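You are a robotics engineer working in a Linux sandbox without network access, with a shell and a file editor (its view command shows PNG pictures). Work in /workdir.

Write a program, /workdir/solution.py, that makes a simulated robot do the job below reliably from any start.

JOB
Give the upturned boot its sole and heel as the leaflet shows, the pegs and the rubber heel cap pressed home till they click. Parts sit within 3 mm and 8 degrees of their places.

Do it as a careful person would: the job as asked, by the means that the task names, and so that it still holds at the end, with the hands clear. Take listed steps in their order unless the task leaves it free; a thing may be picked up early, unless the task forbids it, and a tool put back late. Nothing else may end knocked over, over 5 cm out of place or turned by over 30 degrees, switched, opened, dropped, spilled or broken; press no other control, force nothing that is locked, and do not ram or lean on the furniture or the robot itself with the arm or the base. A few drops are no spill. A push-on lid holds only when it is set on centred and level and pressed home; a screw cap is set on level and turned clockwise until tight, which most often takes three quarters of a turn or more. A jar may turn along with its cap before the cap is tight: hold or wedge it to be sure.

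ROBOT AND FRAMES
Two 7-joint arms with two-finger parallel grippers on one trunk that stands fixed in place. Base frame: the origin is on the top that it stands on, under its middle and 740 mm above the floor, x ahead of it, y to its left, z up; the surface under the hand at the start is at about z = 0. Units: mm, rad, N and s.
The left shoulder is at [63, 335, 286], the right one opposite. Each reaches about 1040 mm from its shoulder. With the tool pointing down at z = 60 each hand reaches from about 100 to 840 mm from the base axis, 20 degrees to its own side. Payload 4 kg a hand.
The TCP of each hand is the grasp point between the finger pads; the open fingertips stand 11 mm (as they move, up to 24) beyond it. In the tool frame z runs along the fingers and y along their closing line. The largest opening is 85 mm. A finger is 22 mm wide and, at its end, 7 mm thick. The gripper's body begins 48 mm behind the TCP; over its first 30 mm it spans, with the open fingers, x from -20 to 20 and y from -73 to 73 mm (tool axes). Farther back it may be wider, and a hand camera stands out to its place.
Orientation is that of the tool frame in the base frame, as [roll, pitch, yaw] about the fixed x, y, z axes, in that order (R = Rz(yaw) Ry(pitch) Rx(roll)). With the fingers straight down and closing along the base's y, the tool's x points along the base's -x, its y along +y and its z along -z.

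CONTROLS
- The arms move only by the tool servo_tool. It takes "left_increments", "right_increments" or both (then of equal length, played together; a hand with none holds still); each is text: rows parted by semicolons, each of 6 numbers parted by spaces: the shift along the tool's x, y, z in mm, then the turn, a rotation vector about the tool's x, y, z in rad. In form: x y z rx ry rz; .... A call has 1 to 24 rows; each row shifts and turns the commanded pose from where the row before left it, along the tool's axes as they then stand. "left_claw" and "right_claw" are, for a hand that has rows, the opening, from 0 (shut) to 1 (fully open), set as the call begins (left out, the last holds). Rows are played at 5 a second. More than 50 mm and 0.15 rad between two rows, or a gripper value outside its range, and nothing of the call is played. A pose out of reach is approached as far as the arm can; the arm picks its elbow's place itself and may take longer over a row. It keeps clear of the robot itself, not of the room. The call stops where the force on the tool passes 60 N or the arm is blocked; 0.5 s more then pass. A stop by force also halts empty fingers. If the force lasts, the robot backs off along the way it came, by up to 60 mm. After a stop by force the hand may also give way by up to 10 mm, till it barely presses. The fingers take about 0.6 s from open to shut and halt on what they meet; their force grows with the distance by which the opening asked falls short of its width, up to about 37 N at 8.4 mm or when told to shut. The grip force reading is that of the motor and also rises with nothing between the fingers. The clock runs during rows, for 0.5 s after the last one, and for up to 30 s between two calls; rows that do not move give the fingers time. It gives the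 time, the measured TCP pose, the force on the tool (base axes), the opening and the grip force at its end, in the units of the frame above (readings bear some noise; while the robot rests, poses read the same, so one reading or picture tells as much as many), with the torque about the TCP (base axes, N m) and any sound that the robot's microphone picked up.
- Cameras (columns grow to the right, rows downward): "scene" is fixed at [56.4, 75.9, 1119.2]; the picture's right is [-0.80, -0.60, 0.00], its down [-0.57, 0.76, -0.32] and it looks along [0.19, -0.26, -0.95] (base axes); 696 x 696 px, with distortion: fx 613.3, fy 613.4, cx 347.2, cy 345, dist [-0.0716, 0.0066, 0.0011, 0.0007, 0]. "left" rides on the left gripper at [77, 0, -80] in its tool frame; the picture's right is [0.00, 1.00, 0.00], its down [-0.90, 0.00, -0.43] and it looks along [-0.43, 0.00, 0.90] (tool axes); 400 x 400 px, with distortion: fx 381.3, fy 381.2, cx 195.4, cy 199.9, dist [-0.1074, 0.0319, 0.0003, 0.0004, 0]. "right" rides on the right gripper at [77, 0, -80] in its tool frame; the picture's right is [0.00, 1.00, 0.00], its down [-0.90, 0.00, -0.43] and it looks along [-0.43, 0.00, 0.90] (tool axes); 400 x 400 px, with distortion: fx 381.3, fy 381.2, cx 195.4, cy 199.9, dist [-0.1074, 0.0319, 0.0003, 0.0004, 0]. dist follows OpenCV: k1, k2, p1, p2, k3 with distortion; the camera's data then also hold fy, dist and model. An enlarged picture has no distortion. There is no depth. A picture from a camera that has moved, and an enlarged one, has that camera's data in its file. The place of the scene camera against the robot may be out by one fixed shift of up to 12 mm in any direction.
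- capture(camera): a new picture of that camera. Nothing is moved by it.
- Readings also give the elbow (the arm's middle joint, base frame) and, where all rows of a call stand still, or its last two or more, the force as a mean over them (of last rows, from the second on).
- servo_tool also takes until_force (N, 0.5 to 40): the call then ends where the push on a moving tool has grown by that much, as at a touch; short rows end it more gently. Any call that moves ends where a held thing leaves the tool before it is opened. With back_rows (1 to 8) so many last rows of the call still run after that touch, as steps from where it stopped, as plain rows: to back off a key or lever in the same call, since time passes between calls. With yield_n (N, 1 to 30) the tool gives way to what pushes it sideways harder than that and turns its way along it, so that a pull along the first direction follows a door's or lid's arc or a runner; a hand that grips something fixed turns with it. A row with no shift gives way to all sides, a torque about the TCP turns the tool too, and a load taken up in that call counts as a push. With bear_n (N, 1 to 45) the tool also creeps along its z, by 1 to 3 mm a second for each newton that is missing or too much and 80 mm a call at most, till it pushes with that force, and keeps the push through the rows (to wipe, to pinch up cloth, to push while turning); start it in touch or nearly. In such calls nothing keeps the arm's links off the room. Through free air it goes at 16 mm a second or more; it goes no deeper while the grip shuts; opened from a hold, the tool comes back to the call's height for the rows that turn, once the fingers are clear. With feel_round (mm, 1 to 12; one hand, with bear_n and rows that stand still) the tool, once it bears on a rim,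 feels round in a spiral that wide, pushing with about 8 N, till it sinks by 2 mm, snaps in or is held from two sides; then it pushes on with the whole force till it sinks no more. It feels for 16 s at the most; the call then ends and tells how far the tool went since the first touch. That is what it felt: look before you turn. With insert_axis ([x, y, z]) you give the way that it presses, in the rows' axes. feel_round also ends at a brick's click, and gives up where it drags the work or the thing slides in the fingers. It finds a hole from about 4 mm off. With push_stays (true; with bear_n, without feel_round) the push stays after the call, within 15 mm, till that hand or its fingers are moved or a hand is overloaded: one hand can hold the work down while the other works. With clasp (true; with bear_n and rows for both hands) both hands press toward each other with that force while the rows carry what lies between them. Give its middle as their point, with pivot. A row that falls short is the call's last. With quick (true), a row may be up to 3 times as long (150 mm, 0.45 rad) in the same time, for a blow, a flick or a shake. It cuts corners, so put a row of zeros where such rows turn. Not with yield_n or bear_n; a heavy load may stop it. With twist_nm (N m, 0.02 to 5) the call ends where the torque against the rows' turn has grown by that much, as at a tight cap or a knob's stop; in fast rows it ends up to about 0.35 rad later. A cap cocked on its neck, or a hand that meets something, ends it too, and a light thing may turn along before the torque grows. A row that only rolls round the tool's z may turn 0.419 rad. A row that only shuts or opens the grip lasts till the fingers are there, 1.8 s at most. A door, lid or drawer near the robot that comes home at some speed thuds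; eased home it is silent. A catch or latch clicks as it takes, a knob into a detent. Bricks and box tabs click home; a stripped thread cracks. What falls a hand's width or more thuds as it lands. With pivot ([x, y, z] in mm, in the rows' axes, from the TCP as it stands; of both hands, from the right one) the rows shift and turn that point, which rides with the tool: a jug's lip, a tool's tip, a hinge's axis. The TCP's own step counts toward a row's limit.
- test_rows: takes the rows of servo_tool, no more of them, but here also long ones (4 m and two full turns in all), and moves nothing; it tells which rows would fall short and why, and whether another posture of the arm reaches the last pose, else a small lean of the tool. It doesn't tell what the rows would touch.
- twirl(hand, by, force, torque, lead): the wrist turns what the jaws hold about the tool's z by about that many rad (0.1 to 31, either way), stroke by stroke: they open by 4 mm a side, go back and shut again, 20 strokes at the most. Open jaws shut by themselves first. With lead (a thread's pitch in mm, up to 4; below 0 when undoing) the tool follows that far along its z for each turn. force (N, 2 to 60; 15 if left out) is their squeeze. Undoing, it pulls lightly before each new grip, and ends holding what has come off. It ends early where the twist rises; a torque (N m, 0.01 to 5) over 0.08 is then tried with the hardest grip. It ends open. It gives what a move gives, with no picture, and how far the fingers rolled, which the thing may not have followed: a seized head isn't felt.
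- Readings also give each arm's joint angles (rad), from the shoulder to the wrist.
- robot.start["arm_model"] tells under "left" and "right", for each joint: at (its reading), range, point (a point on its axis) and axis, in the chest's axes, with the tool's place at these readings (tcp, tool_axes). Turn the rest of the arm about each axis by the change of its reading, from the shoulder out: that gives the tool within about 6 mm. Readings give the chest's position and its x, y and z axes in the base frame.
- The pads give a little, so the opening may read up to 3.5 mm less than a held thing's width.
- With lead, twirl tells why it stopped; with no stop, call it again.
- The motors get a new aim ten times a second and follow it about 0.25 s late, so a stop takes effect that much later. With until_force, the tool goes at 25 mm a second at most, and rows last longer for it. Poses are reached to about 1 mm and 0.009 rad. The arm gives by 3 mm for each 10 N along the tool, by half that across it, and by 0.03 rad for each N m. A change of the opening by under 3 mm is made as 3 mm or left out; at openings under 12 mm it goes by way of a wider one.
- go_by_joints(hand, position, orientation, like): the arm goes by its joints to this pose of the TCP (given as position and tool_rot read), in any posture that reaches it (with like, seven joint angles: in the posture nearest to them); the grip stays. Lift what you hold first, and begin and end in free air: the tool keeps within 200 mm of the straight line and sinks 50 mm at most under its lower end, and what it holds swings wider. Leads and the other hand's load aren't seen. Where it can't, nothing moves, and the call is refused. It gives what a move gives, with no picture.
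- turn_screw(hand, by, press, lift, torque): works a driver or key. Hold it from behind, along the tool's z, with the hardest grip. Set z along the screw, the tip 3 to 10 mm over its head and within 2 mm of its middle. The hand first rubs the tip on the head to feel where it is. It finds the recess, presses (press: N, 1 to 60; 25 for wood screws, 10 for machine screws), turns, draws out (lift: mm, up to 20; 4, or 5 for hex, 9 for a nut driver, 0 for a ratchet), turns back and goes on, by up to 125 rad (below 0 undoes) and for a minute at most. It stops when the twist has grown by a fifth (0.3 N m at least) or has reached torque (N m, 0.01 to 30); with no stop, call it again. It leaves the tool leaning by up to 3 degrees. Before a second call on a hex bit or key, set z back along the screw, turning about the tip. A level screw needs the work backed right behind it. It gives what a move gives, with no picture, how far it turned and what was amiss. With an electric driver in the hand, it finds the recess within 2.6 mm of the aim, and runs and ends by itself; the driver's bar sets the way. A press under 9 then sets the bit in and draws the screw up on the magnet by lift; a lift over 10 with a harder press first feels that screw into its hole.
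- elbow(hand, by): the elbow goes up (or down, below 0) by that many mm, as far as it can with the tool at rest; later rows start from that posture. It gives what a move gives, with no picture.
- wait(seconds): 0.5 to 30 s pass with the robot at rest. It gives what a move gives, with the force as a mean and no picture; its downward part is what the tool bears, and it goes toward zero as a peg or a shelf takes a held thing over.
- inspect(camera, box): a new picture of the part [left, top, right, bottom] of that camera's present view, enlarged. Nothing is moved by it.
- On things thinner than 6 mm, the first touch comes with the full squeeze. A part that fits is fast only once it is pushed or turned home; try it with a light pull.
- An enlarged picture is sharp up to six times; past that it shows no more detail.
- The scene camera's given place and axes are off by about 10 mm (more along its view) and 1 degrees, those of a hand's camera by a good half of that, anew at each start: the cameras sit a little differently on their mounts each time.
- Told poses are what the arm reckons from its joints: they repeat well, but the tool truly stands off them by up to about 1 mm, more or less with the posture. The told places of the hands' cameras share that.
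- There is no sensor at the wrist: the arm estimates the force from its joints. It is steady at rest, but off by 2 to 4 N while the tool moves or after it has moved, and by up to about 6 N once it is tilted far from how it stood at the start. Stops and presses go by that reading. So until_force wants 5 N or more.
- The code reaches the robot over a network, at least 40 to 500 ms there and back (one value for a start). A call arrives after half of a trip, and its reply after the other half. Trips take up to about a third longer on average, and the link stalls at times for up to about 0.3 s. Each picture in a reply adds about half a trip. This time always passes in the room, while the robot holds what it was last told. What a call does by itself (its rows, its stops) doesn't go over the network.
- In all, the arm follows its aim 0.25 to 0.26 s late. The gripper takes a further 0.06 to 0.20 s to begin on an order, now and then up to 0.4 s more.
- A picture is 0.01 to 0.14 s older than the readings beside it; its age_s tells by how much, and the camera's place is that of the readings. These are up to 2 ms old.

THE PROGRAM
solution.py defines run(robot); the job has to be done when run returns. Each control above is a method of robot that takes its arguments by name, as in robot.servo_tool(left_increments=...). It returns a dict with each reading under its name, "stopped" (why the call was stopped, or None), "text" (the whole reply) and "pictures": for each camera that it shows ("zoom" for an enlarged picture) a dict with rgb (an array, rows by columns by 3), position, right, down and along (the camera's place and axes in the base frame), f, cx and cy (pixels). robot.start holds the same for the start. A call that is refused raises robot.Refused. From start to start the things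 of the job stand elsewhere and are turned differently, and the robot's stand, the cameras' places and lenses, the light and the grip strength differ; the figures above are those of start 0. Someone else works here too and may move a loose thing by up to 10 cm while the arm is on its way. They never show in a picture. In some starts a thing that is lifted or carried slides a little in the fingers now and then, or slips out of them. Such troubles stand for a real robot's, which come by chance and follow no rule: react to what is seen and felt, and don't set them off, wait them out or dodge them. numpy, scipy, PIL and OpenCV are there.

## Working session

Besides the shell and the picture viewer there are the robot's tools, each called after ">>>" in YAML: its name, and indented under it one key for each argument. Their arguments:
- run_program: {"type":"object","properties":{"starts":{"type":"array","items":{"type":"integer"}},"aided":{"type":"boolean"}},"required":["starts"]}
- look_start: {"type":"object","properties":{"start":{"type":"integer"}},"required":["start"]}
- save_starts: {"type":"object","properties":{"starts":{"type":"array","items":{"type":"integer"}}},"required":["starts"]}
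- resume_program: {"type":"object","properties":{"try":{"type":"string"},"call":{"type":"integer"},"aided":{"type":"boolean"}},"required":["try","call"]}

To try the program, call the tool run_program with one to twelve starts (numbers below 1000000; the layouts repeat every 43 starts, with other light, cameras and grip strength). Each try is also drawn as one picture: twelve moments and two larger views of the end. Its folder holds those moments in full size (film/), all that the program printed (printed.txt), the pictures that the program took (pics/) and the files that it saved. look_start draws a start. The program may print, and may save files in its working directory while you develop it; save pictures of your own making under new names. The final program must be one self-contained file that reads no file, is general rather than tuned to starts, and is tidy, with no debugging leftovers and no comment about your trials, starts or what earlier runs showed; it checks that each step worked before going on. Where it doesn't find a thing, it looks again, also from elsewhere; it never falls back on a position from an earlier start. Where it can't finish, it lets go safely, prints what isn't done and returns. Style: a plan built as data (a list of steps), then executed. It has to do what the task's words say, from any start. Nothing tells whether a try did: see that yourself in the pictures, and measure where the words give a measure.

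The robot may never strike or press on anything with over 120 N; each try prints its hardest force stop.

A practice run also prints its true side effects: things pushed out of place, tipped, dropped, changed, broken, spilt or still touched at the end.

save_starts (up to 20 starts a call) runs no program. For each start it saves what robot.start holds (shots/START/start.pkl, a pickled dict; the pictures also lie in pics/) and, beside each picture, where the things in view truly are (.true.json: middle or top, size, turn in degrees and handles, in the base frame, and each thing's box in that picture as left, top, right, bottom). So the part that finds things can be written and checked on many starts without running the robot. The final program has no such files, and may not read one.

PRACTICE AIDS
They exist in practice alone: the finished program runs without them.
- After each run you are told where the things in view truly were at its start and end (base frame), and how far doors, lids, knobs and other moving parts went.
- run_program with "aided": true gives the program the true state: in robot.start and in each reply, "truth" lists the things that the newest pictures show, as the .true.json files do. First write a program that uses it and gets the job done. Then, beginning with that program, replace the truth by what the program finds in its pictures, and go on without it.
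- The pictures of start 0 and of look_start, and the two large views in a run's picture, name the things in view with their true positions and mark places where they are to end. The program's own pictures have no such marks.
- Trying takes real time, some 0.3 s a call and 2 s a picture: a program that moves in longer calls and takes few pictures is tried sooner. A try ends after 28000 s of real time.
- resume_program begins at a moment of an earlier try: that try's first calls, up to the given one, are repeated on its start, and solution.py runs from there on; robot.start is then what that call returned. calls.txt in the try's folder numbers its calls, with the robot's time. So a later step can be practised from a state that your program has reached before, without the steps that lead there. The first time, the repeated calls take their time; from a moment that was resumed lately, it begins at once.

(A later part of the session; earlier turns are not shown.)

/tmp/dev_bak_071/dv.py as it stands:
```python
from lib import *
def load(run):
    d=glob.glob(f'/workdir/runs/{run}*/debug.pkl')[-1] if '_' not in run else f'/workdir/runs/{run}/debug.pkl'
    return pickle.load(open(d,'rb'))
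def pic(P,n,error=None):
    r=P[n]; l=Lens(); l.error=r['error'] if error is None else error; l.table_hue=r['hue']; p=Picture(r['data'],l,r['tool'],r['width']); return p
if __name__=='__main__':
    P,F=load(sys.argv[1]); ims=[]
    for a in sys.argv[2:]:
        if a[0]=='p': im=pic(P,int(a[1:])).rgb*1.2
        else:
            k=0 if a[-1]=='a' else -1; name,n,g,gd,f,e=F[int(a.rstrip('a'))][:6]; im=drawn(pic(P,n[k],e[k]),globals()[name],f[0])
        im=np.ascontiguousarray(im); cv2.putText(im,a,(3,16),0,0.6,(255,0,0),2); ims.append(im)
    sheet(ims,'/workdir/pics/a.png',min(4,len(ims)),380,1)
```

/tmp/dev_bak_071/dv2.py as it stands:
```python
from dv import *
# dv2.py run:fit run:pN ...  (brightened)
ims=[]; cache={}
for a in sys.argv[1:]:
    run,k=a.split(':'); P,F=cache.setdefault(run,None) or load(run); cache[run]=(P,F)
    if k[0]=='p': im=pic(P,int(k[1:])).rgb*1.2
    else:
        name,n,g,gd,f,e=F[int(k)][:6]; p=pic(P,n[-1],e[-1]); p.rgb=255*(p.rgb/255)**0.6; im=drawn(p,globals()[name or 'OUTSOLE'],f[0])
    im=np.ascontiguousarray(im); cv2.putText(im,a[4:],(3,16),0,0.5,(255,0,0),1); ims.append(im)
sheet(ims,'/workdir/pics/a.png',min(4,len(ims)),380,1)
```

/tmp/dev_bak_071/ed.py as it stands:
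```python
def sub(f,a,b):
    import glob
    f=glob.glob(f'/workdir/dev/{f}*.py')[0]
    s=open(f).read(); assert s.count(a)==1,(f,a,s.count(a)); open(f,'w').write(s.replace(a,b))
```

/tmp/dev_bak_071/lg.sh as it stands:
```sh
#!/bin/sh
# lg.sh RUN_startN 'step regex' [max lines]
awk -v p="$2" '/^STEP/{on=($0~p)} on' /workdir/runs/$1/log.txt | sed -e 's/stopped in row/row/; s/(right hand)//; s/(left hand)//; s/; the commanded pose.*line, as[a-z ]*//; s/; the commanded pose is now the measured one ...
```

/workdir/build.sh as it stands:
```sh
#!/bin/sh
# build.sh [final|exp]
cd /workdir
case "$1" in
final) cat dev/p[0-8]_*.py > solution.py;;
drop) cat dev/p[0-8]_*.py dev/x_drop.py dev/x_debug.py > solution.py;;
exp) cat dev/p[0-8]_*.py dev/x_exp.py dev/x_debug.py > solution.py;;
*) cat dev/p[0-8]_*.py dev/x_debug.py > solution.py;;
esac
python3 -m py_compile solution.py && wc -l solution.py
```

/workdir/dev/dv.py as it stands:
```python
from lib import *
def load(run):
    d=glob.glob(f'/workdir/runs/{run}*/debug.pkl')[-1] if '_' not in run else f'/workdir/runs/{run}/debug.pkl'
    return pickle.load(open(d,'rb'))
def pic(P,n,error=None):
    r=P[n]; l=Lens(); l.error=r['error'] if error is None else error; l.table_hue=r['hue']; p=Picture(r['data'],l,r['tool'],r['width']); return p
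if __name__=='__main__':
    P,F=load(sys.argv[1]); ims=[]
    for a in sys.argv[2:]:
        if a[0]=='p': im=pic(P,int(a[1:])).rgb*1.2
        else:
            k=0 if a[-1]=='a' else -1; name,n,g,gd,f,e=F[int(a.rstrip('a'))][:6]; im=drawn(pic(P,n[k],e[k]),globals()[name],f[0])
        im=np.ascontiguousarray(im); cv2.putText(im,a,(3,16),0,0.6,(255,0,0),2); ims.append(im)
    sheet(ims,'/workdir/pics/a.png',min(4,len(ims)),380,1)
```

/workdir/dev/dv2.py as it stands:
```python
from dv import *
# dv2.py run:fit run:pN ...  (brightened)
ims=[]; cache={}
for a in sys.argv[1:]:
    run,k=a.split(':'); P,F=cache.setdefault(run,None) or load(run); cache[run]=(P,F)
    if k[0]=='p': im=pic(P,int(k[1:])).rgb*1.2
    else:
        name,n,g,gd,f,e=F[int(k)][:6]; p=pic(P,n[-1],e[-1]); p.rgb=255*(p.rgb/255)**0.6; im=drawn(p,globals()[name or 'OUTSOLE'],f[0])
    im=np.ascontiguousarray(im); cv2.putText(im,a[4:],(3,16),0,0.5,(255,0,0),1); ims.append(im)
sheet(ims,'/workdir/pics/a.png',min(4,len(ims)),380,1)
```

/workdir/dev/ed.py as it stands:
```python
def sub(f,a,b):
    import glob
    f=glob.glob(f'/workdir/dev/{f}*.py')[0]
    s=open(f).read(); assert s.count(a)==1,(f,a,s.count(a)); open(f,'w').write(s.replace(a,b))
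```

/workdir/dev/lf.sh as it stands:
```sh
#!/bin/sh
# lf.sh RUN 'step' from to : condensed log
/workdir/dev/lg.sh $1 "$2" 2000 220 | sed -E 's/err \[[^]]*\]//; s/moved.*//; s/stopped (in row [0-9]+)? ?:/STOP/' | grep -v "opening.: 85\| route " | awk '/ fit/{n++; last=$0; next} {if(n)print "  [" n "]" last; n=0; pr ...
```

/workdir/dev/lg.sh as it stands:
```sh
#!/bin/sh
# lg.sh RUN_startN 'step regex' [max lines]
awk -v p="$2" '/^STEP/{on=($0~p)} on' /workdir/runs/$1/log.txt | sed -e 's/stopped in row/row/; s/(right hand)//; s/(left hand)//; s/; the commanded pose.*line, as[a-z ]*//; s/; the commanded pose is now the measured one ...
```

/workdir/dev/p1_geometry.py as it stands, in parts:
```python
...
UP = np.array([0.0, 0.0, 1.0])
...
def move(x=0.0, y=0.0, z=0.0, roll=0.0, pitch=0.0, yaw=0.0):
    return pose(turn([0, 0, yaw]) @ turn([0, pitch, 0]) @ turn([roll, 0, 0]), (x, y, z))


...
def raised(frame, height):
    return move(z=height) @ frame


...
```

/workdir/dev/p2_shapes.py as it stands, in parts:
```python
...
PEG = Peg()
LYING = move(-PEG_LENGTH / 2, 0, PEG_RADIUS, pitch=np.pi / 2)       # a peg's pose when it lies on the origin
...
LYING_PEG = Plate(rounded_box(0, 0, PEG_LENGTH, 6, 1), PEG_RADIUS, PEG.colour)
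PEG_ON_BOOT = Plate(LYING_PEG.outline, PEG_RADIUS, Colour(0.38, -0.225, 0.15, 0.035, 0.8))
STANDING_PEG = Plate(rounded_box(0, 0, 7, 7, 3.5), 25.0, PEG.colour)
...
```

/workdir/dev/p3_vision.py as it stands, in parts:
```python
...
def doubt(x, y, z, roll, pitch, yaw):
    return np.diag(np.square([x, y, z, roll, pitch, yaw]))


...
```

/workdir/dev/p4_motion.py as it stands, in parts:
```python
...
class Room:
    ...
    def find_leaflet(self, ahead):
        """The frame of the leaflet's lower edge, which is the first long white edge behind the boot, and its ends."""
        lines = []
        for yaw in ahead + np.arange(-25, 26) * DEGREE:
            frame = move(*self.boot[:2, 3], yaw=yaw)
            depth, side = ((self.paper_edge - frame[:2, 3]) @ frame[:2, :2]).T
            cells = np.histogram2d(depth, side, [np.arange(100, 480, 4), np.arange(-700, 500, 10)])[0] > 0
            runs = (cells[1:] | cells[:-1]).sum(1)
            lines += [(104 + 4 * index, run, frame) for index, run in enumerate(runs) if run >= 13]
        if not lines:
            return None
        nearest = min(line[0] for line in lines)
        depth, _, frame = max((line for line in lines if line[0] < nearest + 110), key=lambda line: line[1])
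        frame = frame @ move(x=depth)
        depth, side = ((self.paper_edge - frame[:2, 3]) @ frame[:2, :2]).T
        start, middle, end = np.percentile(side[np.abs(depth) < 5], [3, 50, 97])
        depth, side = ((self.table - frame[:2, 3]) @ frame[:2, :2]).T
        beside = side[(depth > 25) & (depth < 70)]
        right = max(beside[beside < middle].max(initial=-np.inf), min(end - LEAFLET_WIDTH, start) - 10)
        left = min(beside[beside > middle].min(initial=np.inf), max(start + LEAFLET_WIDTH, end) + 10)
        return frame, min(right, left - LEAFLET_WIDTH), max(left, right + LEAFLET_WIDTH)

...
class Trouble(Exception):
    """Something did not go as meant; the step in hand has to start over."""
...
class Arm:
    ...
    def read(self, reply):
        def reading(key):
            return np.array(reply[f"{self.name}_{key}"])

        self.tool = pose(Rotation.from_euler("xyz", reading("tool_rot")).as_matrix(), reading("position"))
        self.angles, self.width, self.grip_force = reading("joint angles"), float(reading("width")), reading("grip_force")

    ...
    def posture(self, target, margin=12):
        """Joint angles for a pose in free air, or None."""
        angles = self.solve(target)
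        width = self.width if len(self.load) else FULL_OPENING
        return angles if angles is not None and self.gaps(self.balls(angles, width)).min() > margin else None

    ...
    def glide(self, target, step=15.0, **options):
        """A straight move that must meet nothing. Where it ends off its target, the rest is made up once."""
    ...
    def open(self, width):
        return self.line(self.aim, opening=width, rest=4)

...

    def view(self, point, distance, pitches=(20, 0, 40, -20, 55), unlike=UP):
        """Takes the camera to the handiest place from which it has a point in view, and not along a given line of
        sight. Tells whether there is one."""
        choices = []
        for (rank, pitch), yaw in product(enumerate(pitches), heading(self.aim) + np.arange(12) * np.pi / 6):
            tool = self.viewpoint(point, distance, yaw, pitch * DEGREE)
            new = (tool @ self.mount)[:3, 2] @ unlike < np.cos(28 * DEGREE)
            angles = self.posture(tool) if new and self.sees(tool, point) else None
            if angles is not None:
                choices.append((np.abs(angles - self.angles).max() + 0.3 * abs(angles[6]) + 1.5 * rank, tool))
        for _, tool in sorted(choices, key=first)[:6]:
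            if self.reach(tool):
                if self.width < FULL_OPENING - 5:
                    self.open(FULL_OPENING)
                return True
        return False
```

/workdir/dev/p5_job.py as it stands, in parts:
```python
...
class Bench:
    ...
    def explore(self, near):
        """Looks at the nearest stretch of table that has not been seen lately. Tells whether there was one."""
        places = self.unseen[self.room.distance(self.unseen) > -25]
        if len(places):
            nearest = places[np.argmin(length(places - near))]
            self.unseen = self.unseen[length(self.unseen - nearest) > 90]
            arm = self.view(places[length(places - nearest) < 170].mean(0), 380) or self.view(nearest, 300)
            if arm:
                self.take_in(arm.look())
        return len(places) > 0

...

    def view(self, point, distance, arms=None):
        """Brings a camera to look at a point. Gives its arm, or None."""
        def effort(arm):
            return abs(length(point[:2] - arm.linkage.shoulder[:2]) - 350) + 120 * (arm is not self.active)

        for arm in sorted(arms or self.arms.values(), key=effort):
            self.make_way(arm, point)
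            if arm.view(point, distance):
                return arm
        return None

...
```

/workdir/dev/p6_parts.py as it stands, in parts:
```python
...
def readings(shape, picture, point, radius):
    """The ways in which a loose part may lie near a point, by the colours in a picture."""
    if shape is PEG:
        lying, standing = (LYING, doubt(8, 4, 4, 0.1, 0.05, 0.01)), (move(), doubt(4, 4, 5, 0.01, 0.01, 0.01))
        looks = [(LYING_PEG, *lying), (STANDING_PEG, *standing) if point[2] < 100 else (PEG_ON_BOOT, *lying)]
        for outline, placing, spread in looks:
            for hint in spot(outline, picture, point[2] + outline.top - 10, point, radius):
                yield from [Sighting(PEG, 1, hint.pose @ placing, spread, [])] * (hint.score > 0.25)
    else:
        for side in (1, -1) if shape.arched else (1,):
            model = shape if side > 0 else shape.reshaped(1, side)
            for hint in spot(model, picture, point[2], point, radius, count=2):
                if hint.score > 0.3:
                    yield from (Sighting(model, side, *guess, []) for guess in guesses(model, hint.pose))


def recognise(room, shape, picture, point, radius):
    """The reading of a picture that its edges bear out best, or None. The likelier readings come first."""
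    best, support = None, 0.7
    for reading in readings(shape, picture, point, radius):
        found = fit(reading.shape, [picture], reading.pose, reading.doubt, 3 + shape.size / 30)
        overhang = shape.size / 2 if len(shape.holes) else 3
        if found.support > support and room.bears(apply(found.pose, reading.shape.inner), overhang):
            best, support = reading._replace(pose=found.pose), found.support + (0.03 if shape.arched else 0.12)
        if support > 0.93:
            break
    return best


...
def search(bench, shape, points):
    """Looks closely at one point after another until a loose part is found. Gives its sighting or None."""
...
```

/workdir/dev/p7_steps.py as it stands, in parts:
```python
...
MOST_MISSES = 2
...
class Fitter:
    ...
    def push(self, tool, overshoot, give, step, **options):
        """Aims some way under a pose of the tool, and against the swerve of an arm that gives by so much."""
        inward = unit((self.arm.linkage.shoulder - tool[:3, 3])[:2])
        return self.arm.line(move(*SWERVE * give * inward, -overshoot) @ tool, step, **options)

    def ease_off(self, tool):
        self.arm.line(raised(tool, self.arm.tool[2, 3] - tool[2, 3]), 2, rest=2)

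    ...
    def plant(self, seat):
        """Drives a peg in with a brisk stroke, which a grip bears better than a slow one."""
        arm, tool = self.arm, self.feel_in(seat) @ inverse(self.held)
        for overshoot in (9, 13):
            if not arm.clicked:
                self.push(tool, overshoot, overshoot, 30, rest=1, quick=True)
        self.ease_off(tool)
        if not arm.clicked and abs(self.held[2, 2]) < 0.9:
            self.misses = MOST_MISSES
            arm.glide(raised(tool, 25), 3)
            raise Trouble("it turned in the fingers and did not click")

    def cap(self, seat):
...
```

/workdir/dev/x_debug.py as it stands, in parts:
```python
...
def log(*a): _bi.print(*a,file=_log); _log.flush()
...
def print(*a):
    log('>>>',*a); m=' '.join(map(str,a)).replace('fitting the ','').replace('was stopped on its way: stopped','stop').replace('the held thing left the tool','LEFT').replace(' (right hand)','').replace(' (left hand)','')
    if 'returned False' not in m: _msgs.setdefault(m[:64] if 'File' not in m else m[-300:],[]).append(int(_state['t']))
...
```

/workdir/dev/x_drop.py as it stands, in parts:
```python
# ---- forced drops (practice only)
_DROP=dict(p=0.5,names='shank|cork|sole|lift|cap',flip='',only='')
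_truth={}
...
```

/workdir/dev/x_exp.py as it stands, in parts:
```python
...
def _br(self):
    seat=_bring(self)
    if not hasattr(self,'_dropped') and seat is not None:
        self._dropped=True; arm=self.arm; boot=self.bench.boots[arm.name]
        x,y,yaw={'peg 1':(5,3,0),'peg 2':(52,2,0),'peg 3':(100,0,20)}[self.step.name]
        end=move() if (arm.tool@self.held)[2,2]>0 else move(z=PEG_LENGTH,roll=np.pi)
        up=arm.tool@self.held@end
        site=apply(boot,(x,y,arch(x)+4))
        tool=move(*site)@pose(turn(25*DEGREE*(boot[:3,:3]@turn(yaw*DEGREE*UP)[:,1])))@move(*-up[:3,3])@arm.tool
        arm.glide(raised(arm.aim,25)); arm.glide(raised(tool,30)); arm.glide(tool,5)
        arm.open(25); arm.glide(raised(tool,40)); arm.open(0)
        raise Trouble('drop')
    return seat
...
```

View /workdir/pics/a.png

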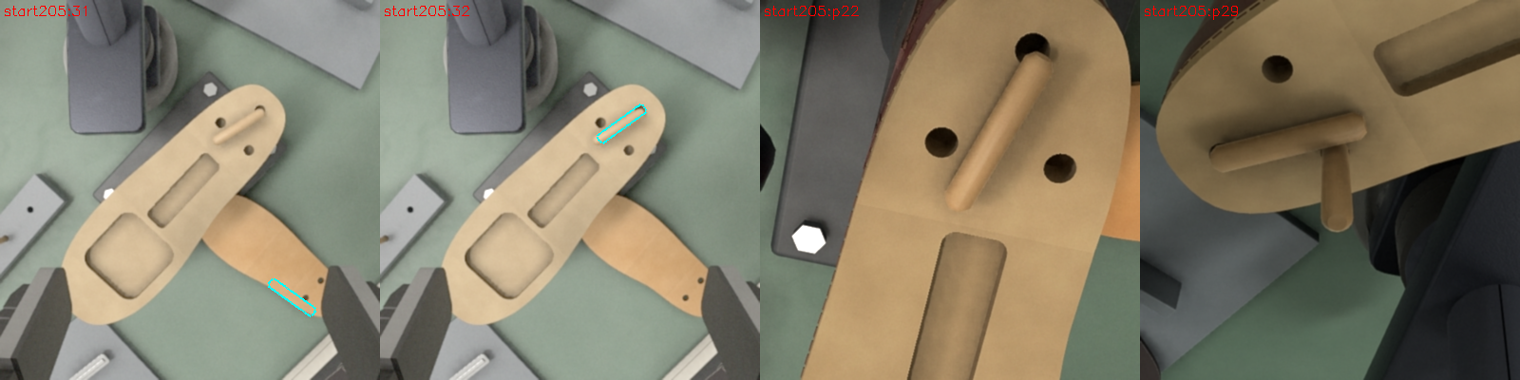

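```bash
cd /workdir/dev; cat > /tmp/e1.py <<'E'
from ed import *
sub('p6','''        looks = [(LYING_PEG, *lying), (STANDING_PEG, *standing) if point[2] < 100 else (PEG_ON_BOOT, *lying)]
''','''        looks = [(LYING_PEG, *lying), (STANDING_PEG, *standing)]
        if point[2] > 100:
            looks = [(outline, LYING, doubt(3, 4, 4, 0.1, 0.1, 0.01)) for outline in (PEG_ON_BOOT, LYING_PEG)]
''')
sub('p6','''        lying, standing = (LYING, doubt(8, 4, 4, 0.1, 0.05, 0.01)), (move(), doubt(4, 4, 5, 0.01, 0.01, 0.01))
        looks = [(LYING_PEG, *lying), (STANDING_PEG, *standing)]
''','''        looks = [(LYING_PEG, LYING, doubt(8, 4, 4, 0.1, 0.05, 0.01)), (STANDING_PEG, move(), doubt(4, 4, 5, 0.01, 0.01, 0.01))]
''')
sub('p6','''    best, support = None, 0.7
''','''    best, support = None, 0.5 if shape is PEG and point[2] > 100 else 0.7
''')
sub('p5','''    def view(self, point, distance, arms=None):''','''    def view(self, point, distance, margin=12):''')
sub('p5','''sorted(arms or self.arms.values(), key=effort)''','''sorted(self.arms.values(), key=effort)''')
sub('p5','''            if arm.view(point, distance):''','''            if arm.view(point, distance, margin=margin):''')
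sub('p5','''.mean(0), 380) or self.view(nearest, 300)''','''.mean(0), 380, 40) or self.view(nearest, 300, 30)''')
sub('p4','''unlike=UP):''','''unlike=UP, margin=12):''')
sub('p4','''angles = self.posture(tool) if new''','''angles = self.posture(tool, margin) if new''')
sub('p4','''lines += [(104 + 4 * index''','''lines += [(101 + 4 * index''')
sub('x_exp',"""{'peg 1':(5,3,0),'peg 2':(52,2,0),'peg 3':(100,0,20)}""","""{'peg 1':(5,3,0),'peg 2':(8,8,15),'peg 3':(110,0,20)}""")
E
PYTHONPATH=.:$PYTHONPATH python3 /tmp/e1.py; cd ..; ./build.sh exp
```

```text
2123 solution.py
```

>>> run_program:
  starts: [205,170,175]

```text
start 205: the program ran to its end; ended at 851 s after 336 calls; force stops 0; side effects: peg is still touched; picture: runs/099_start205/film.png
truly, at the start (base frame, mm): leather midsole middle [195.0, 142.0, 9.0], turned -131.0 degrees; rubber outsole middle [-137.0, 183.0, 18.0], turned 46.0 degrees; brown heel lift middle [494.0, -118.0, 19.0], turned -51.0 degrees; cream heel lift middle [387.0, 14.0, 19.0], turned -51.0 degrees; red heel lift middle [441.0, -53.0, 19.0], turned -51.0 degrees; steel shank middle [310.0, -50.0, 19.0], turned -51.0 degrees; cork filler middle [364.0, -116.0, 19.0], turned -51.0 degrees; beech peg middle [139.0, -99.0, 21.0], turned -44.0 degrees; beech peg middle [168.0, -127.0, 21.0], turned -44.0 degrees; beech peg middle [197.0, -155.0, 21.0], turned -44.0 degrees; rubber heel cap middle [416.0, -182.0, 21.0], turned -51.0 degrees; leaflet middle [263.0, 358.0, 133.0], turned -44.0 degrees; heel board middle [399.0, -87.0, 9.0], turned -51.0 degrees; peg block middle [168.0, -127.0, 8.0], turned -44.0 degrees
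truly, at the end (base frame, mm): leather midsole middle [195.0, 142.0, 9.0], turned -131.0 degrees; rubber outsole middle [-137.0, 183.0, 18.0], turned 46.0 degrees; brown heel lift middle [494.0, -118.0, 19.0], turned -51.0 degrees; cream heel lift middle [387.0, 14.0, 19.0], turned -51.0 degrees; red heel lift middle [441.0, -53.0, 19.0], turned -51.0 degrees; steel shank middle [310.0, -50.0, 19.0], turned -51.0 degrees; cork filler middle [364.0, -116.0, 19.0], turned -51.0 degrees; beech peg middle [73.0, 77.0, 187.0], turned -149.0 degrees; beech peg middle [168.0, -127.0, 21.0], turned -44.0 degrees; beech peg middle [197.0, -155.0, 21.0], turned -44.0 degrees; rubber heel cap middle [416.0, -182.0, 21.0], turned -51.0 degrees; peg block middle [168.0, -127.0, 8.0], turned -44.0 degrees; sole board middle [-123.0, 192.0, 14.0], turned -28.0 degrees; leaflet middle [263.0, 358.0, 133.0], turned -44.0 degrees; heel board middle [399.0, -87.0, 9.0], turned -51.0 degrees
peg 1: drop @166 | peg 1: press @168x7 | peg 1: the left hand stop in row 3: LEFT; the commanded pose is  @225 | peg 1: set_down @293x5 | refused @366x3 | peg 1: it turned in the fingers and did not click @392x5 | [Step(name='peg 1', shape=<<run_path>.Peg object at 0x7f3558b6ac @851

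start 170: the program ran to its end; ended at 3508 s after 1297 calls; force stops 0; side effects: none; picture: runs/099_start170/film.png
truly, at the start (base frame, mm): leather midsole middle [384.0, 190.0, 15.0], turned -115.0 degrees; rubber outsole middle [149.0, 141.0, 10.0], turned 133.0 degrees; brown heel lift middle [477.0, -453.0, 19.0], turned -80.0 degrees; cream heel lift middle [448.0, -286.0, 19.0], turned -80.0 degrees; red heel lift middle [463.0, -371.0, 19.0], turned -80.0 degrees; steel shank middle [350.0, -304.0, 19.0], turned -80.0 degrees; cork filler middle [365.0, -388.0, 19.0], turned -80.0 degrees; beech peg middle [181.0, -328.0, 21.0], turned -112.0 degrees; beech peg middle [166.0, -365.0, 21.0], turned -112.0 degrees; beech peg middle [151.0, -402.0, 21.0], turned -112.0 degrees; rubber heel cap middle [379.0, -472.0, 21.0], turned -80.0 degrees; leaflet middle [646.0, -135.0, 133.0], turned -89.0 degrees; heel board middle [409.0, -381.0, 9.0], turned -80.0 degrees; sole board middle [295.0, 121.0, 14.0], turned -92.0 degrees
truly, at the end (base frame, mm): leather midsole middle [384.0, 190.0, 15.0], turned -115.0 degrees; rubber outsole middle [149.0, 141.0, 10.0], turned 133.0 degrees; brown heel lift middle [477.0, -453.0, 19.0], turned -80.0 degrees; cream heel lift middle [448.0, -286.0, 19.0], turned -80.0 degrees; red heel lift middle [463.0, -371.0, 19.0], turned -80.0 degrees; steel shank middle [350.0, -304.0, 19.0], turned -80.0 degrees; cork filler middle [365.0, -388.0, 19.0], turned -80.0 degrees; beech peg middle [305.0, -96.0, 152.0], turned -87.0 degrees; beech peg middle [329.0, -96.0, 152.0], turned -60.0 degrees; beech peg middle [326.0, -195.0, 151.0], turned -145.0 degrees; rubber heel cap middle [379.0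, -472.0, 21.0], turned -80.0 degrees; sole board middle [295.0, 121.0, 14.0], turned -92.0 degrees; leaflet middle [646.0, -135.0, 133.0], turned -89.0 degrees
peg 1: drop @162 | peg 1: press @164x3 | peg 1: set_down @193x2 | refused @317x10 | peg 2: drop @386 | peg 2: press @387x3 | peg 2: it turned in the fingers and did not click @444 | peg 2: set_down @445 | peg 2: the fingers did not close on it @506 | peg 2: probe [1.4 0. ] @563 | peg 3: the right arm stop: LEFT; the commanded pose is now the m @605 | peg 3: press @606x11 | peg 3: drop @688 | peg 3: the fingers met something on their way down @721 | peg 3: it was not found @1059x6 | peg 3: the right arm took another posture than was planned @1261x2 | peg 3: the right hand did not get where it was sent @1540 | [Step(name='peg 3', shape=<<run_path>.Peg object at 0x7f36bb3fac @3507

start 175: the program ran to its end; ended at 1082 s after 482 calls; force stops 0; side effects: none; picture: runs/099_start175/film.png
truly, at the start (base frame, mm): leather midsole middle [426.0, 357.0, 13.0], turned -117.0 degrees; brown heel lift middle [412.0, -361.0, 19.0], turned -92.0 degrees; cream heel lift middle [418.0, -191.0, 19.0], turned -92.0 degrees; red heel lift middle [415.0, -277.0, 19.0], turned -92.0 degrees; steel shank middle [319.0, -189.0, 19.0], turned -92.0 degrees; cork filler middle [316.0, -274.0, 19.0], turned -92.0 degrees; beech peg middle [189.0, -225.0, 21.0], turned -118.0 degrees; beech peg middle [170.0, -261.0, 21.0], turned -118.0 degrees; beech peg middle [152.0, -296.0, 21.0], turned -118.0 degrees; rubber heel cap middle [312.0, -358.0, 21.0], turned -92.0 degrees; leaflet middle [591.0, -38.0, 133.0], turned -92.0 degrees; heel board middle [361.0, -275.0, 9.0], turned -92.0 degrees
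truly, at the end (base frame, mm): leather midsole middle [426.0, 357.0, 13.0], turned -117.0 degrees; rubber outsole middle [205.0, 264.0, 9.0], turned -58.0 degrees; brown heel lift middle [412.0, -361.0, 19.0], turned -92.0 degrees; cream heel lift middle [418.0, -191.0, 19.0], turned -92.0 degrees; red heel lift middle [415.0, -277.0, 19.0], turned -92.0 degrees; steel shank middle [319.0, -189.0, 19.0], turned -92.0 degrees; cork filler middle [316.0, -274.0, 19.0], turned -92.0 degrees; beech peg middle [279.0, 54.0, 152.0], turned 149.0 degrees; beech peg middle [56.0, 37.0, 3.0], turned 63.0 degrees; rubber heel cap middle [312.0, -358.0, 21.0], turned -92.0 degrees; sole board middle [353.0, 271.0, 14.0], turned -96.0 degrees; peg block middle [171.0, -261.0, 8.0], turned -117.0 degrees; heel board middle [361.0, -275.0, 9.0], turned -92.0 degrees
peg 1: drop @182 | peg 1: press @184 | peg 2: drop @288 | peg 2: press @290 | peg 2: probe [-0.7  1.2] @347 | peg 3: the left arm stop: LEFT; the commanded pose is now the me @419x3 | peg 3: press @420x11 | peg 3: drop @545 | peg 3: it was not seen in the hand @642 | peg 3: drag_out @721x7 | peg 3: no hand could take it where it lay @747x7 | [Step(name='peg 3', shape=<<run_path>.Peg object at 0x7fece3d62c @1082
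```

```bash
cd /workdir; dev/lf.sh 099_start170 'peg 3' 1 130 | grep -v " reach \|o85" | sed -n '28,75p' | cut -c1-120; dev/lf.sh 099_start205 'peg 1' 20 130 | grep -v " reach \|o85" | cut -c1-120
```

```text
 r line t660 #323 [ 503.3 -177. 65.8] w6.1/36 F[-1. 1. -0.] 
 [1] fit237 PEG p[95] (486.78 -201.88 45.13 | 166.42 89.70 -138.81) sup 0.95 
>>> refused
 REFUSED the right arm refused a move: it found no way there; nothing 
 [1] fit238 PEG p[96] (317.20 -73.94 163.19 | -0.27 0.00 -59.41) sup 0.86 
 r line t680 #335 [306.9 -55.5 217.7] w6.1/36 F[1. 5. 0.] 
 r line t682 #336 [ 311.6 -179. 222.3] w6.1/36 F[ 2. 2. -0.] 
 r line t684 #337 [ 311.6 -179. 192.3] w6.1/36 F[1. 2. 0.] 
 r line t686 #338 [ 311.6 -179. 192.3] w24.8/0 F[1. 2. 0.] o25.0 
 r line t687 #339 [ 311.6 -179. 232.3] w24.8/0 F[0. 3. 2.] 
 r line t688 #340 [ 311.6 -179. 232.3] w0.0/30 F[0. 3. 2.] o0.0 
>>> peg 3: drop
>>> peg 3: press
 [14] fit252 PEG p[97, 98] (315.64 -74.17 135.18 | -11.65 0.34 -89.68) sup 0.10 
 [2] fit254 PEG p[100] (337.19 -210.55 138.72 | -1.12 83.43 121.51) sup 0.64 
 [15] fit269 PEG p[100, 101] (340.09 -206.74 155.89 | -160.31 83.80 -27.94) sup 0.47 
 grip right (-20.10 -0.00 5.25 | -0.00 90.00 0.00) pitch 0 cost 0.0 side 1 cpu 1.7
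 r line t717 #355 [ 331.2 -198.3 215.1] w14.3/0 F[-0. 2. -0.] o15.0 
 [1] fit270 PEG p[100, 101, 102] (336.01 -208.95 150.58 | 113.48 89.70 -121.58) sup 0.67 
 r line t718 #357 [ 333.1 -204.4 194.7] w14.3/0 F[-1. 1. 0.] u15 
 r line t721 #358 [ 333.1 -204.6 166.7] w14.3/0 F[-1. 1. 1.] u8 row 12 : FORCE
>>> peg 3: the fingers met something on their way down
>>> peg 3: press
 [14] fit284 PEG p[103, 104] (315.85 -74.02 135.36 | -8.33 0.74 -89.78) sup 0.14 
 [2] fit286 PEG p[106] (336.21 -207.44 138.15 | -174.37 88.94 -52.11) sup 0.53 
 [2] fit288 PEG_BLOCK p[108] (166.46 -365.80 -0.56 | -0.23 0.50 68.37) sup 1.00 
 [6] fit294 PEG p[109] (355.33 -371.33 -0.24 | 0.25 -0.20 18.00) sup 0.23 
 l line t165 #56 [ 81.5 88.6 221.3] w24.9/0 F[ 0. -0. 0.] 
 l line t166 #57 [ 81.5 88.6 221.3] w0.0/19 F[ 0. -0. 0.] o0.0 
>>> peg 1: drop
>>> peg 1: press
 [14] fit30 PEG p[21, 22] (71.59 77.40 134.69 | -4.60 4.35 -44.78) sup 0.16 
 [3] fit33 PEG p[24] (87.73 73.05 147.02 | 178.70 85.87 -60.30) sup 0.93 
 [15] fit48 PEG p[24, 25] (88.00 73.80 143.18 | 9.75 66.71 132.67) sup 0.37 
 grip left (-21.64 0.00 5.31 | 0.00 -80.00 180.00) pitch 10 cost 0.0 side 1 cpu 1.8
 l line t217 #72 [ 89.5 69.7 211.1] w15.3/0 F[0. 1. 0.] o15.0 
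 [1] fit49 PEG p[24, 25, 26] (87.65 72.62 144.77 | 24.95 89.64 146.19) sup 0.74 
 l line t219 #74 [ 87.3 73.4 190.1] w15.3/0 F[-0. 0. 0.] u15 
 l line t222 #75 [ 85. 77.1 162.4] w15.3/0 F[-1. 0. 2.] u8 row 13 : FORCE
 l line t223 #76 [ 85.6 76.1 166.1] w15.3/0 F[-1. 2. 10.] 
 l line t225 #77 [ 85.6 76.1 166.1] w5.1/21 F[-1. 1. 8.] o0.0 
 l line t226 #78 [ 85.6 76.1 211.1] w0.0/18 F[-0. 1. -1.] row 3 : the held thing left the tool 
>>> peg 1: the left hand was stopped on its way: row 3 : the held thing left the tool
>>> peg 1: press
 [14] fit63 PEG p[27, 28] (71.64 77.21 133.58 | -8.79 6.14 -45.09) sup 0.25 
 [3] fit66 PEG p[30] (87.53 74.28 146.74 | -179.21 85.86 -53.04) sup 0.83 
 [15] fit81 PEG p[30, 31] (87.83 76.24 144.93 | 11.12 77.51 136.81) sup 0.41 
 grip left (-21.64 -0.00 17.31 | 0.00 80.00 0.00) pitch -10 cost 0.0 side 1 cpu 2.2
 l line t284 #97 [ 78.5 87.4 211.8] w15.3/0 F[-0. 0. -0.] o15.0 
 [1] fit82 PEG p[30, 31, 32] (87.62 74.39 144.93 | 179.98 88.50 -53.39) sup 0.76 
 l line t286 #99 [ 79.1 85.9 189.8] w15.3/0 F[-0. 1. 2.] u15 
 l line t289 #100 [ 77. 88.7 162.1] w15.3/0 F[-0. 0. 2.] u8 row 14 : FORCE
 l line t290 #101 [ 77.4 88.1 165. ] w15.3/1 F[-2. 3. 10.] 
 l line t292 #102 [ 77.4 88.1 165. ] w6.0/23 F[-2. 2. 8.] o0.0 
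 l line t294 #103 [ 77.4 88.1 210. ] w5.7/22 F[-0. 1. -2.] 
 [1] fit83 PEG p[33] (88.37 75.36 186.26 | -172.47 89.18 -45.64) sup 0.87 
>>> peg 1: set_down
 l line t304 #107 [250. 90. 26.1] w5.7/23 F[-2. 2. -0.] u7 
 l line t306 #108 [250. 90. 26.1] w14.7/0 F[-1. 2. -0.] o15.0 
 l line t307 #109 [257. 80.6 92.6] w14.7/0 F[-2. 0. -2.] 
>>> peg 1: attempt returned False
>>> peg 1: press
 [14] fit97 PEG p[34, 35] (71.76 77.80 134.87 | -3.41 5.75 -44.79) sup 0.12 
 [2] fit99 PEG p[37] (261.86 76.43 0.41 | -178.05 89.76 -51.30) sup 0.91 
 [8] fit107 PEG p[37, 38] (261.42 76.56 2.19 | -178.26 89.74 -51.49) sup 0.94 
 grip left (-21.64 -0.00 5.31 | 0.00 80.00 0.00) pitch -10 cost 0.0 side 1 cpu 2.5
 l line t354 #125 [262.7 74.8 70.5] w14.7/0 F[-1. 1. -1.] o15.0 
 [1] fit108 PEG p[37, 38, 39] (261.58 76.58 2.31 | -179.60 89.38 -52.76) sup 0.93 
 l line t355 #127 [260.6 77.9 49.7] w14.7/0 F[0. 1. 0.] u15 
 l line t359 #128 [258.3 81. 22.1] w14.7/0 F[0. 0. 1.] u8 row 14 : FORCE
 l line t360 #129 [258.5 80.6 22. ] w14.7/0 F[-1. 2. 9.] 
 l line t362 #130 [258.5 80.6 22. ] w5.7/22 F[0. 0. 8.] o0.0 
 l line t364 #131 [258.5 80.6 67. ] w5.7/23 F[ 0. 0. -3.] 
 [1] fit109 PEG p[40] (261.71 76.91 44.08 | -175.01 89.64 -48.75) sup 1.00 
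>>> refused
 REFUSED the left arm refused a move: it found no way there; nothing 
 [3] fit112 PEG p[41] (72.91 79.00 196.61 | 179.82 0.07 -179.58) sup 0.00 
 l line t384 #144 [ 94.4 76.8 175.9] w5.7/22 F[-1. 0. 2.] u10 
 l line t386 #145 [ 94.4 76.8 165.9] w5.7/22 F[-2. 0. 2.] u8 row 7 : FORCE
 depth 3.5
 l line t387 #146 [ 94. 79.7 155.9] w6.0/22 F[-0. -6. 12.] {'quick': 1.0} 
 l line t388 #147 [ 93.9 81. 151.9] w6.0/23 F[ -0. -10. 24.] {'quick': 1.0} 
 l line t390 #148 [ 94.4 76.8 159.7] w6.0/23 F[-2. -0. 4.] 
 l line t392 #149 [ 94.4 76.8 189.9] w6.0/22 F[ 1. -2. -1.] 
>>> peg 1: it turned in the fingers and did not click
 [3] fit115 PEG p[42] (72.88 77.23 194.75 | 179.80 0.05 -179.59) sup 0.00 
>>> peg 1: set_down
 l line t409 #155 [280. 90. 26.1] w6.0/23 F[-1. 1. 1.] u7 
 l line t410 #156 [280. 90. 26.1] w14.7/0 F[-1. 0. 1.] o15.0 
 l line t412 #157 [268.3 89.4 92.6] w14.7/0 F[ 0. 1. -2.] 
>>> peg 1: attempt returned False
>>> peg 1: press
 [14] fit129 PEG p[43, 44] (71.66 77.96 134.46 | -3.02 6.89 -44.79) sup 0.16 
 [2] fit131 PEG p[46] (267.34 90.16 -6.72 | -174.95 89.85 -171.38) sup 0.93 
 [15] fit146 PEG p[46, 47] (268.06 89.71 4.52 | -171.72 84.58 -167.83) sup 0.93 
 grip left (-21.64 -0.00 29.19 | 180.00 80.00 180.00) pitch 10 cost 0.0 side 1 cpu 2.8
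 l line t461 #173 [311. 92.6 70. ] w15.3/0 F[-1. -1. -1.] o15.0 
 [1] fit147 PEG p[46, 47, 48] (267.71 89.48 0.68 | -176.71 89.82 -173.14) sup 0.96 
 l line t463 #175 [301.1 91.6 49.8] w15.3/0 F[ 1. 0. -1.] u15 
 l line t466 #176 [296.9 91.3 22.2] w15.3/0 F[-1. 2. 1.] u8 row 14 : FORCE
 l line t467 #177 [297.5 91.3 22.5] w15.3/0 F[-2. 2. 8.] 
 l line t469 #178 [297.5 91.3 22.5] w6.0/22 F[-1. 1. 6.] o0.0 
 l line t471 #179 [297.5 91.3 67.5] w6.0/23 F[-0. 1. -2.] 
 [1] fit148 PEG p[49] (267.25 89.69 42.21 | 142.91 89.70 146.84) sup 1.00 
 [1] fit149 PEG p[50] (72.66 78.36 161.06 | 0.01 0.15 -164.61) sup 1.00 
 l line t486 #185 [ 95.8 83.7 177.5] w6.0/22 F[ 1. -1. 1.] u10 
 l line t488 #186 [ 95.8 83.7 167.5] w6.0/22 F[ 0. -1. 1.] u8 row 7 : FORCE
 depth 3.5
 l line t489 #187 [ 95.4 86.7 157.5] w6.0/22 F[ 4. -4. 12.] {'quick': 1.0} 
 l line t490 #188 [ 95.2 88. 153.5] w6.0/23 F[ 4. -6. 13.] {'quick': 1.0} 
 l line t492 #189 [ 95.8 83.7 158.3] w6.0/22 F[-0. 2. 2.] 
 l line t495 #190 [ 95.8 83.7 191.5] w6.0/22 F[ 0. 0. -3.] 
>>> peg 1: it turned in the fingers and did not click
 [3] fit152 PEG p[51] (74.40 74.19 153.84 | 3.13 0.03 -164.51) sup 0.12 
```

```bash
cd /workdir/dev; grep "PEG p.*(33[0-9]\.[0-9]* -2[01]\|PEG p.*(31[0-9]\.[0-9]* -1[789]" ../runs/099_start170/log.txt | grep -v "p\[[0-9]*, " | cut -c1-90 | head -20; python3 dv2.py 099_start170:254 099_start170:270 099_start170:286 099_start205:48
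```

```text
   fit253 PEG p[99] (337.21 -208.97 141.56 | -1.17 84.68 121.27) sup 0.84 moved [ 4.88  0.
   fit254 PEG p[100] (337.19 -210.55 138.72 | -1.12 83.43 121.51) sup 0.64 moved [ 2.32  0
   fit285 PEG p[105] (335.87 -205.52 139.87 | -175.75 88.85 -52.24) sup 0.64 moved [ 2.6  
   fit286 PEG p[106] (336.21 -207.44 138.15 | -174.37 88.94 -52.11) sup 0.53 moved [ 1.73 
   fit310 PEG p[136] (336.43 -207.33 137.82 | -175.42 88.82 -52.69) sup 0.71 moved [ 4.66 
   fit311 PEG p[137] (336.23 -208.25 135.42 | -176.94 88.46 -53.77) sup 0.50 moved [ 2.52 
   fit336 PEG p[161] (336.71 -207.02 139.57 | 179.99 89.37 -57.00) sup 0.67 moved [ 2.75 -
   fit337 PEG p[162] (336.50 -208.46 137.34 | 179.46 89.67 -57.22) sup 0.59 moved [ 2.15  
   fit359 PEG p[191] (335.78 -205.98 139.00 | -175.86 88.17 -52.14) sup 0.74 moved [ 3.67 
   fit360 PEG p[192] (336.01 -207.96 137.40 | -178.41 82.73 -55.46) sup 0.54 moved [ 3.29 
   fit384 PEG p[227] (336.38 -207.63 136.83 | -176.51 87.13 -51.17) sup 0.94 moved [ 6.16 
   fit385 PEG p[228] (336.08 -207.36 137.01 | 179.60 88.65 -50.22) sup 0.56 moved [-0.66  
   fit410 PEG p[266] (336.30 -207.10 137.50 | -176.14 87.31 -50.88) sup 0.84 moved [ 5.44 
   fit411 PEG p[267] (335.96 -207.03 136.23 | 178.59 85.22 -51.33) sup 0.46 moved [ 1.88  
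   fit436 PEG p[300] (336.84 -206.92 140.15 | -175.15 82.28 -51.01) sup 0.54 moved [ 4.29 
   fit437 PEG p[301] (336.31 -208.03 138.90 | -172.73 83.64 -49.82) sup 0.56 moved [ 0.9  
   fit463 PEG p[339] (336.59 -206.59 138.12 | -177.28 88.98 -50.52) sup 0.69 moved [ 4.32 
   fit464 PEG p[340] (336.12 -207.77 136.19 | 179.37 88.71 -50.83) sup 0.53 moved [ 2.01  
```

View /workdir/pics/a.png

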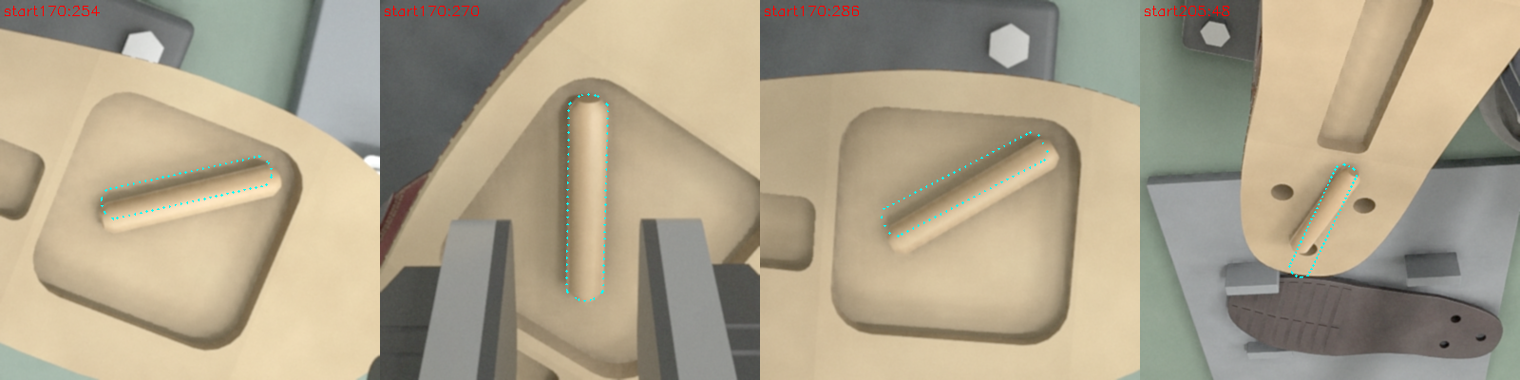

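```bash
cd /workdir; python3 - <<'E'
import glob,re,os
n=0
for f in sorted(glob.glob('runs/0[5-9]*/log.txt')):
    t=open(f).read()
    if 'FORCED' in t or ': drop' in t or 'STEP peg 1' not in t or 'STEP steel' not in t and 'STEP peg 3' not in t: continue
    n+=1
    L=t.split('STEP steel')[0].split('\n')
    for i,l in enumerate(L):
        if l.startswith('>>> peg') and ('left the tool' in l or 'not seen in the hand' in l):
            nxt=next((j for j in range(i,len(L)) if L[j].startswith('  grip')),None)
            last=[x for x in L[i:nxt] if ' fit' in x][-1:] if nxt else []
            prev=[x for x in L[:i] if ' reach ' in x or ' line ' in x][-1]
            print(os.path.dirname(f)[5:],l[4:10],re.search(r'(reach|line).*?\]',prev).group(0)[:45],'->',[re.search(r'fit\d+ (\S+) p.*?\] \((.*?)\|',x).groups() for x in last])
print(n)
E
```

```text
065_start34 peg 3: line t211 #97 [187.8 -83.2  86.9] -> [('PEG', '187.04 -80.99 -3.55 ')]
083_start142 peg 3: reach t301 #110 [270.6  73.6 204.6] -> [('PEG', '190.20 -159.69 18.95 ')]
095_start169 peg 2: reach t196 #80 [328.5 204.3 201.6] -> [('PEG', '253.68 48.50 1.87 ')]
095_start171 peg 3: reach t268 #106 [318.   77.5 200.9] -> [('PEG', '174.20 -223.74 6.75 ')]
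095_start179 peg 2: reach t215 #73 [ 89.4  93.7 201.5] -> [('PEG', '107.60 -153.42 14.93 ')]
096_start172 peg 2: line t191 #80 [ 215.8 -393.7   89.4] -> [('PEG', '207.58 -354.03 3.18 ')]
096_start172 peg 3: reach t288 #126 [316.6 -73.2 203.2] -> [('PEG', '315.00 -311.66 13.28 ')]
096_start186 peg 3: reach t278 #110 [267.6  76.4 204. ] -> [('PEG', '184.99 -289.09 3.51 ')]
87
```

```bash
cd /workdir/dev; cat > /tmp/e1.py <<'E'
from ed import *
sub('p7','''        """Drives a peg in with a brisk stroke, which a grip bears better than a slow one."""
''','''        """Drives a peg in with a brisk stroke, which a grip bears better than a slow one. A peg that is held across the
        fingers would turn in them, so it is only stood in its hole."""
''')
sub('p7','''            if not arm.clicked:
                self.push(tool, overshoot, overshoot, 30, rest=1, quick=True)
        self.ease_off(tool)
        if not arm.clicked and abs(self.held[2, 2]) < 0.9:
            self.misses = MOST_MISSES
            arm.glide(raised(tool, 25), 3)
            raise Trouble("it turned in the fingers and did not click")
''','''            if not arm.clicked and abs(self.held[2, 2]) > 0.9:
                self.push(tool, overshoot, overshoot, 30, rest=1, quick=True)
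        self.ease_off(tool)
''')
sub('x_drop',"_DROP=dict(p=0.5,names='shank|cork|sole|lift|cap',flip='',only='')","_DROP=dict(p=1,names='peg',flip='',only='peg')")
E
PYTHONPATH=.:$PYTHONPATH python3 /tmp/e1.py; cd ..; ./build.sh drop
```

```text
2177 solution.py
```

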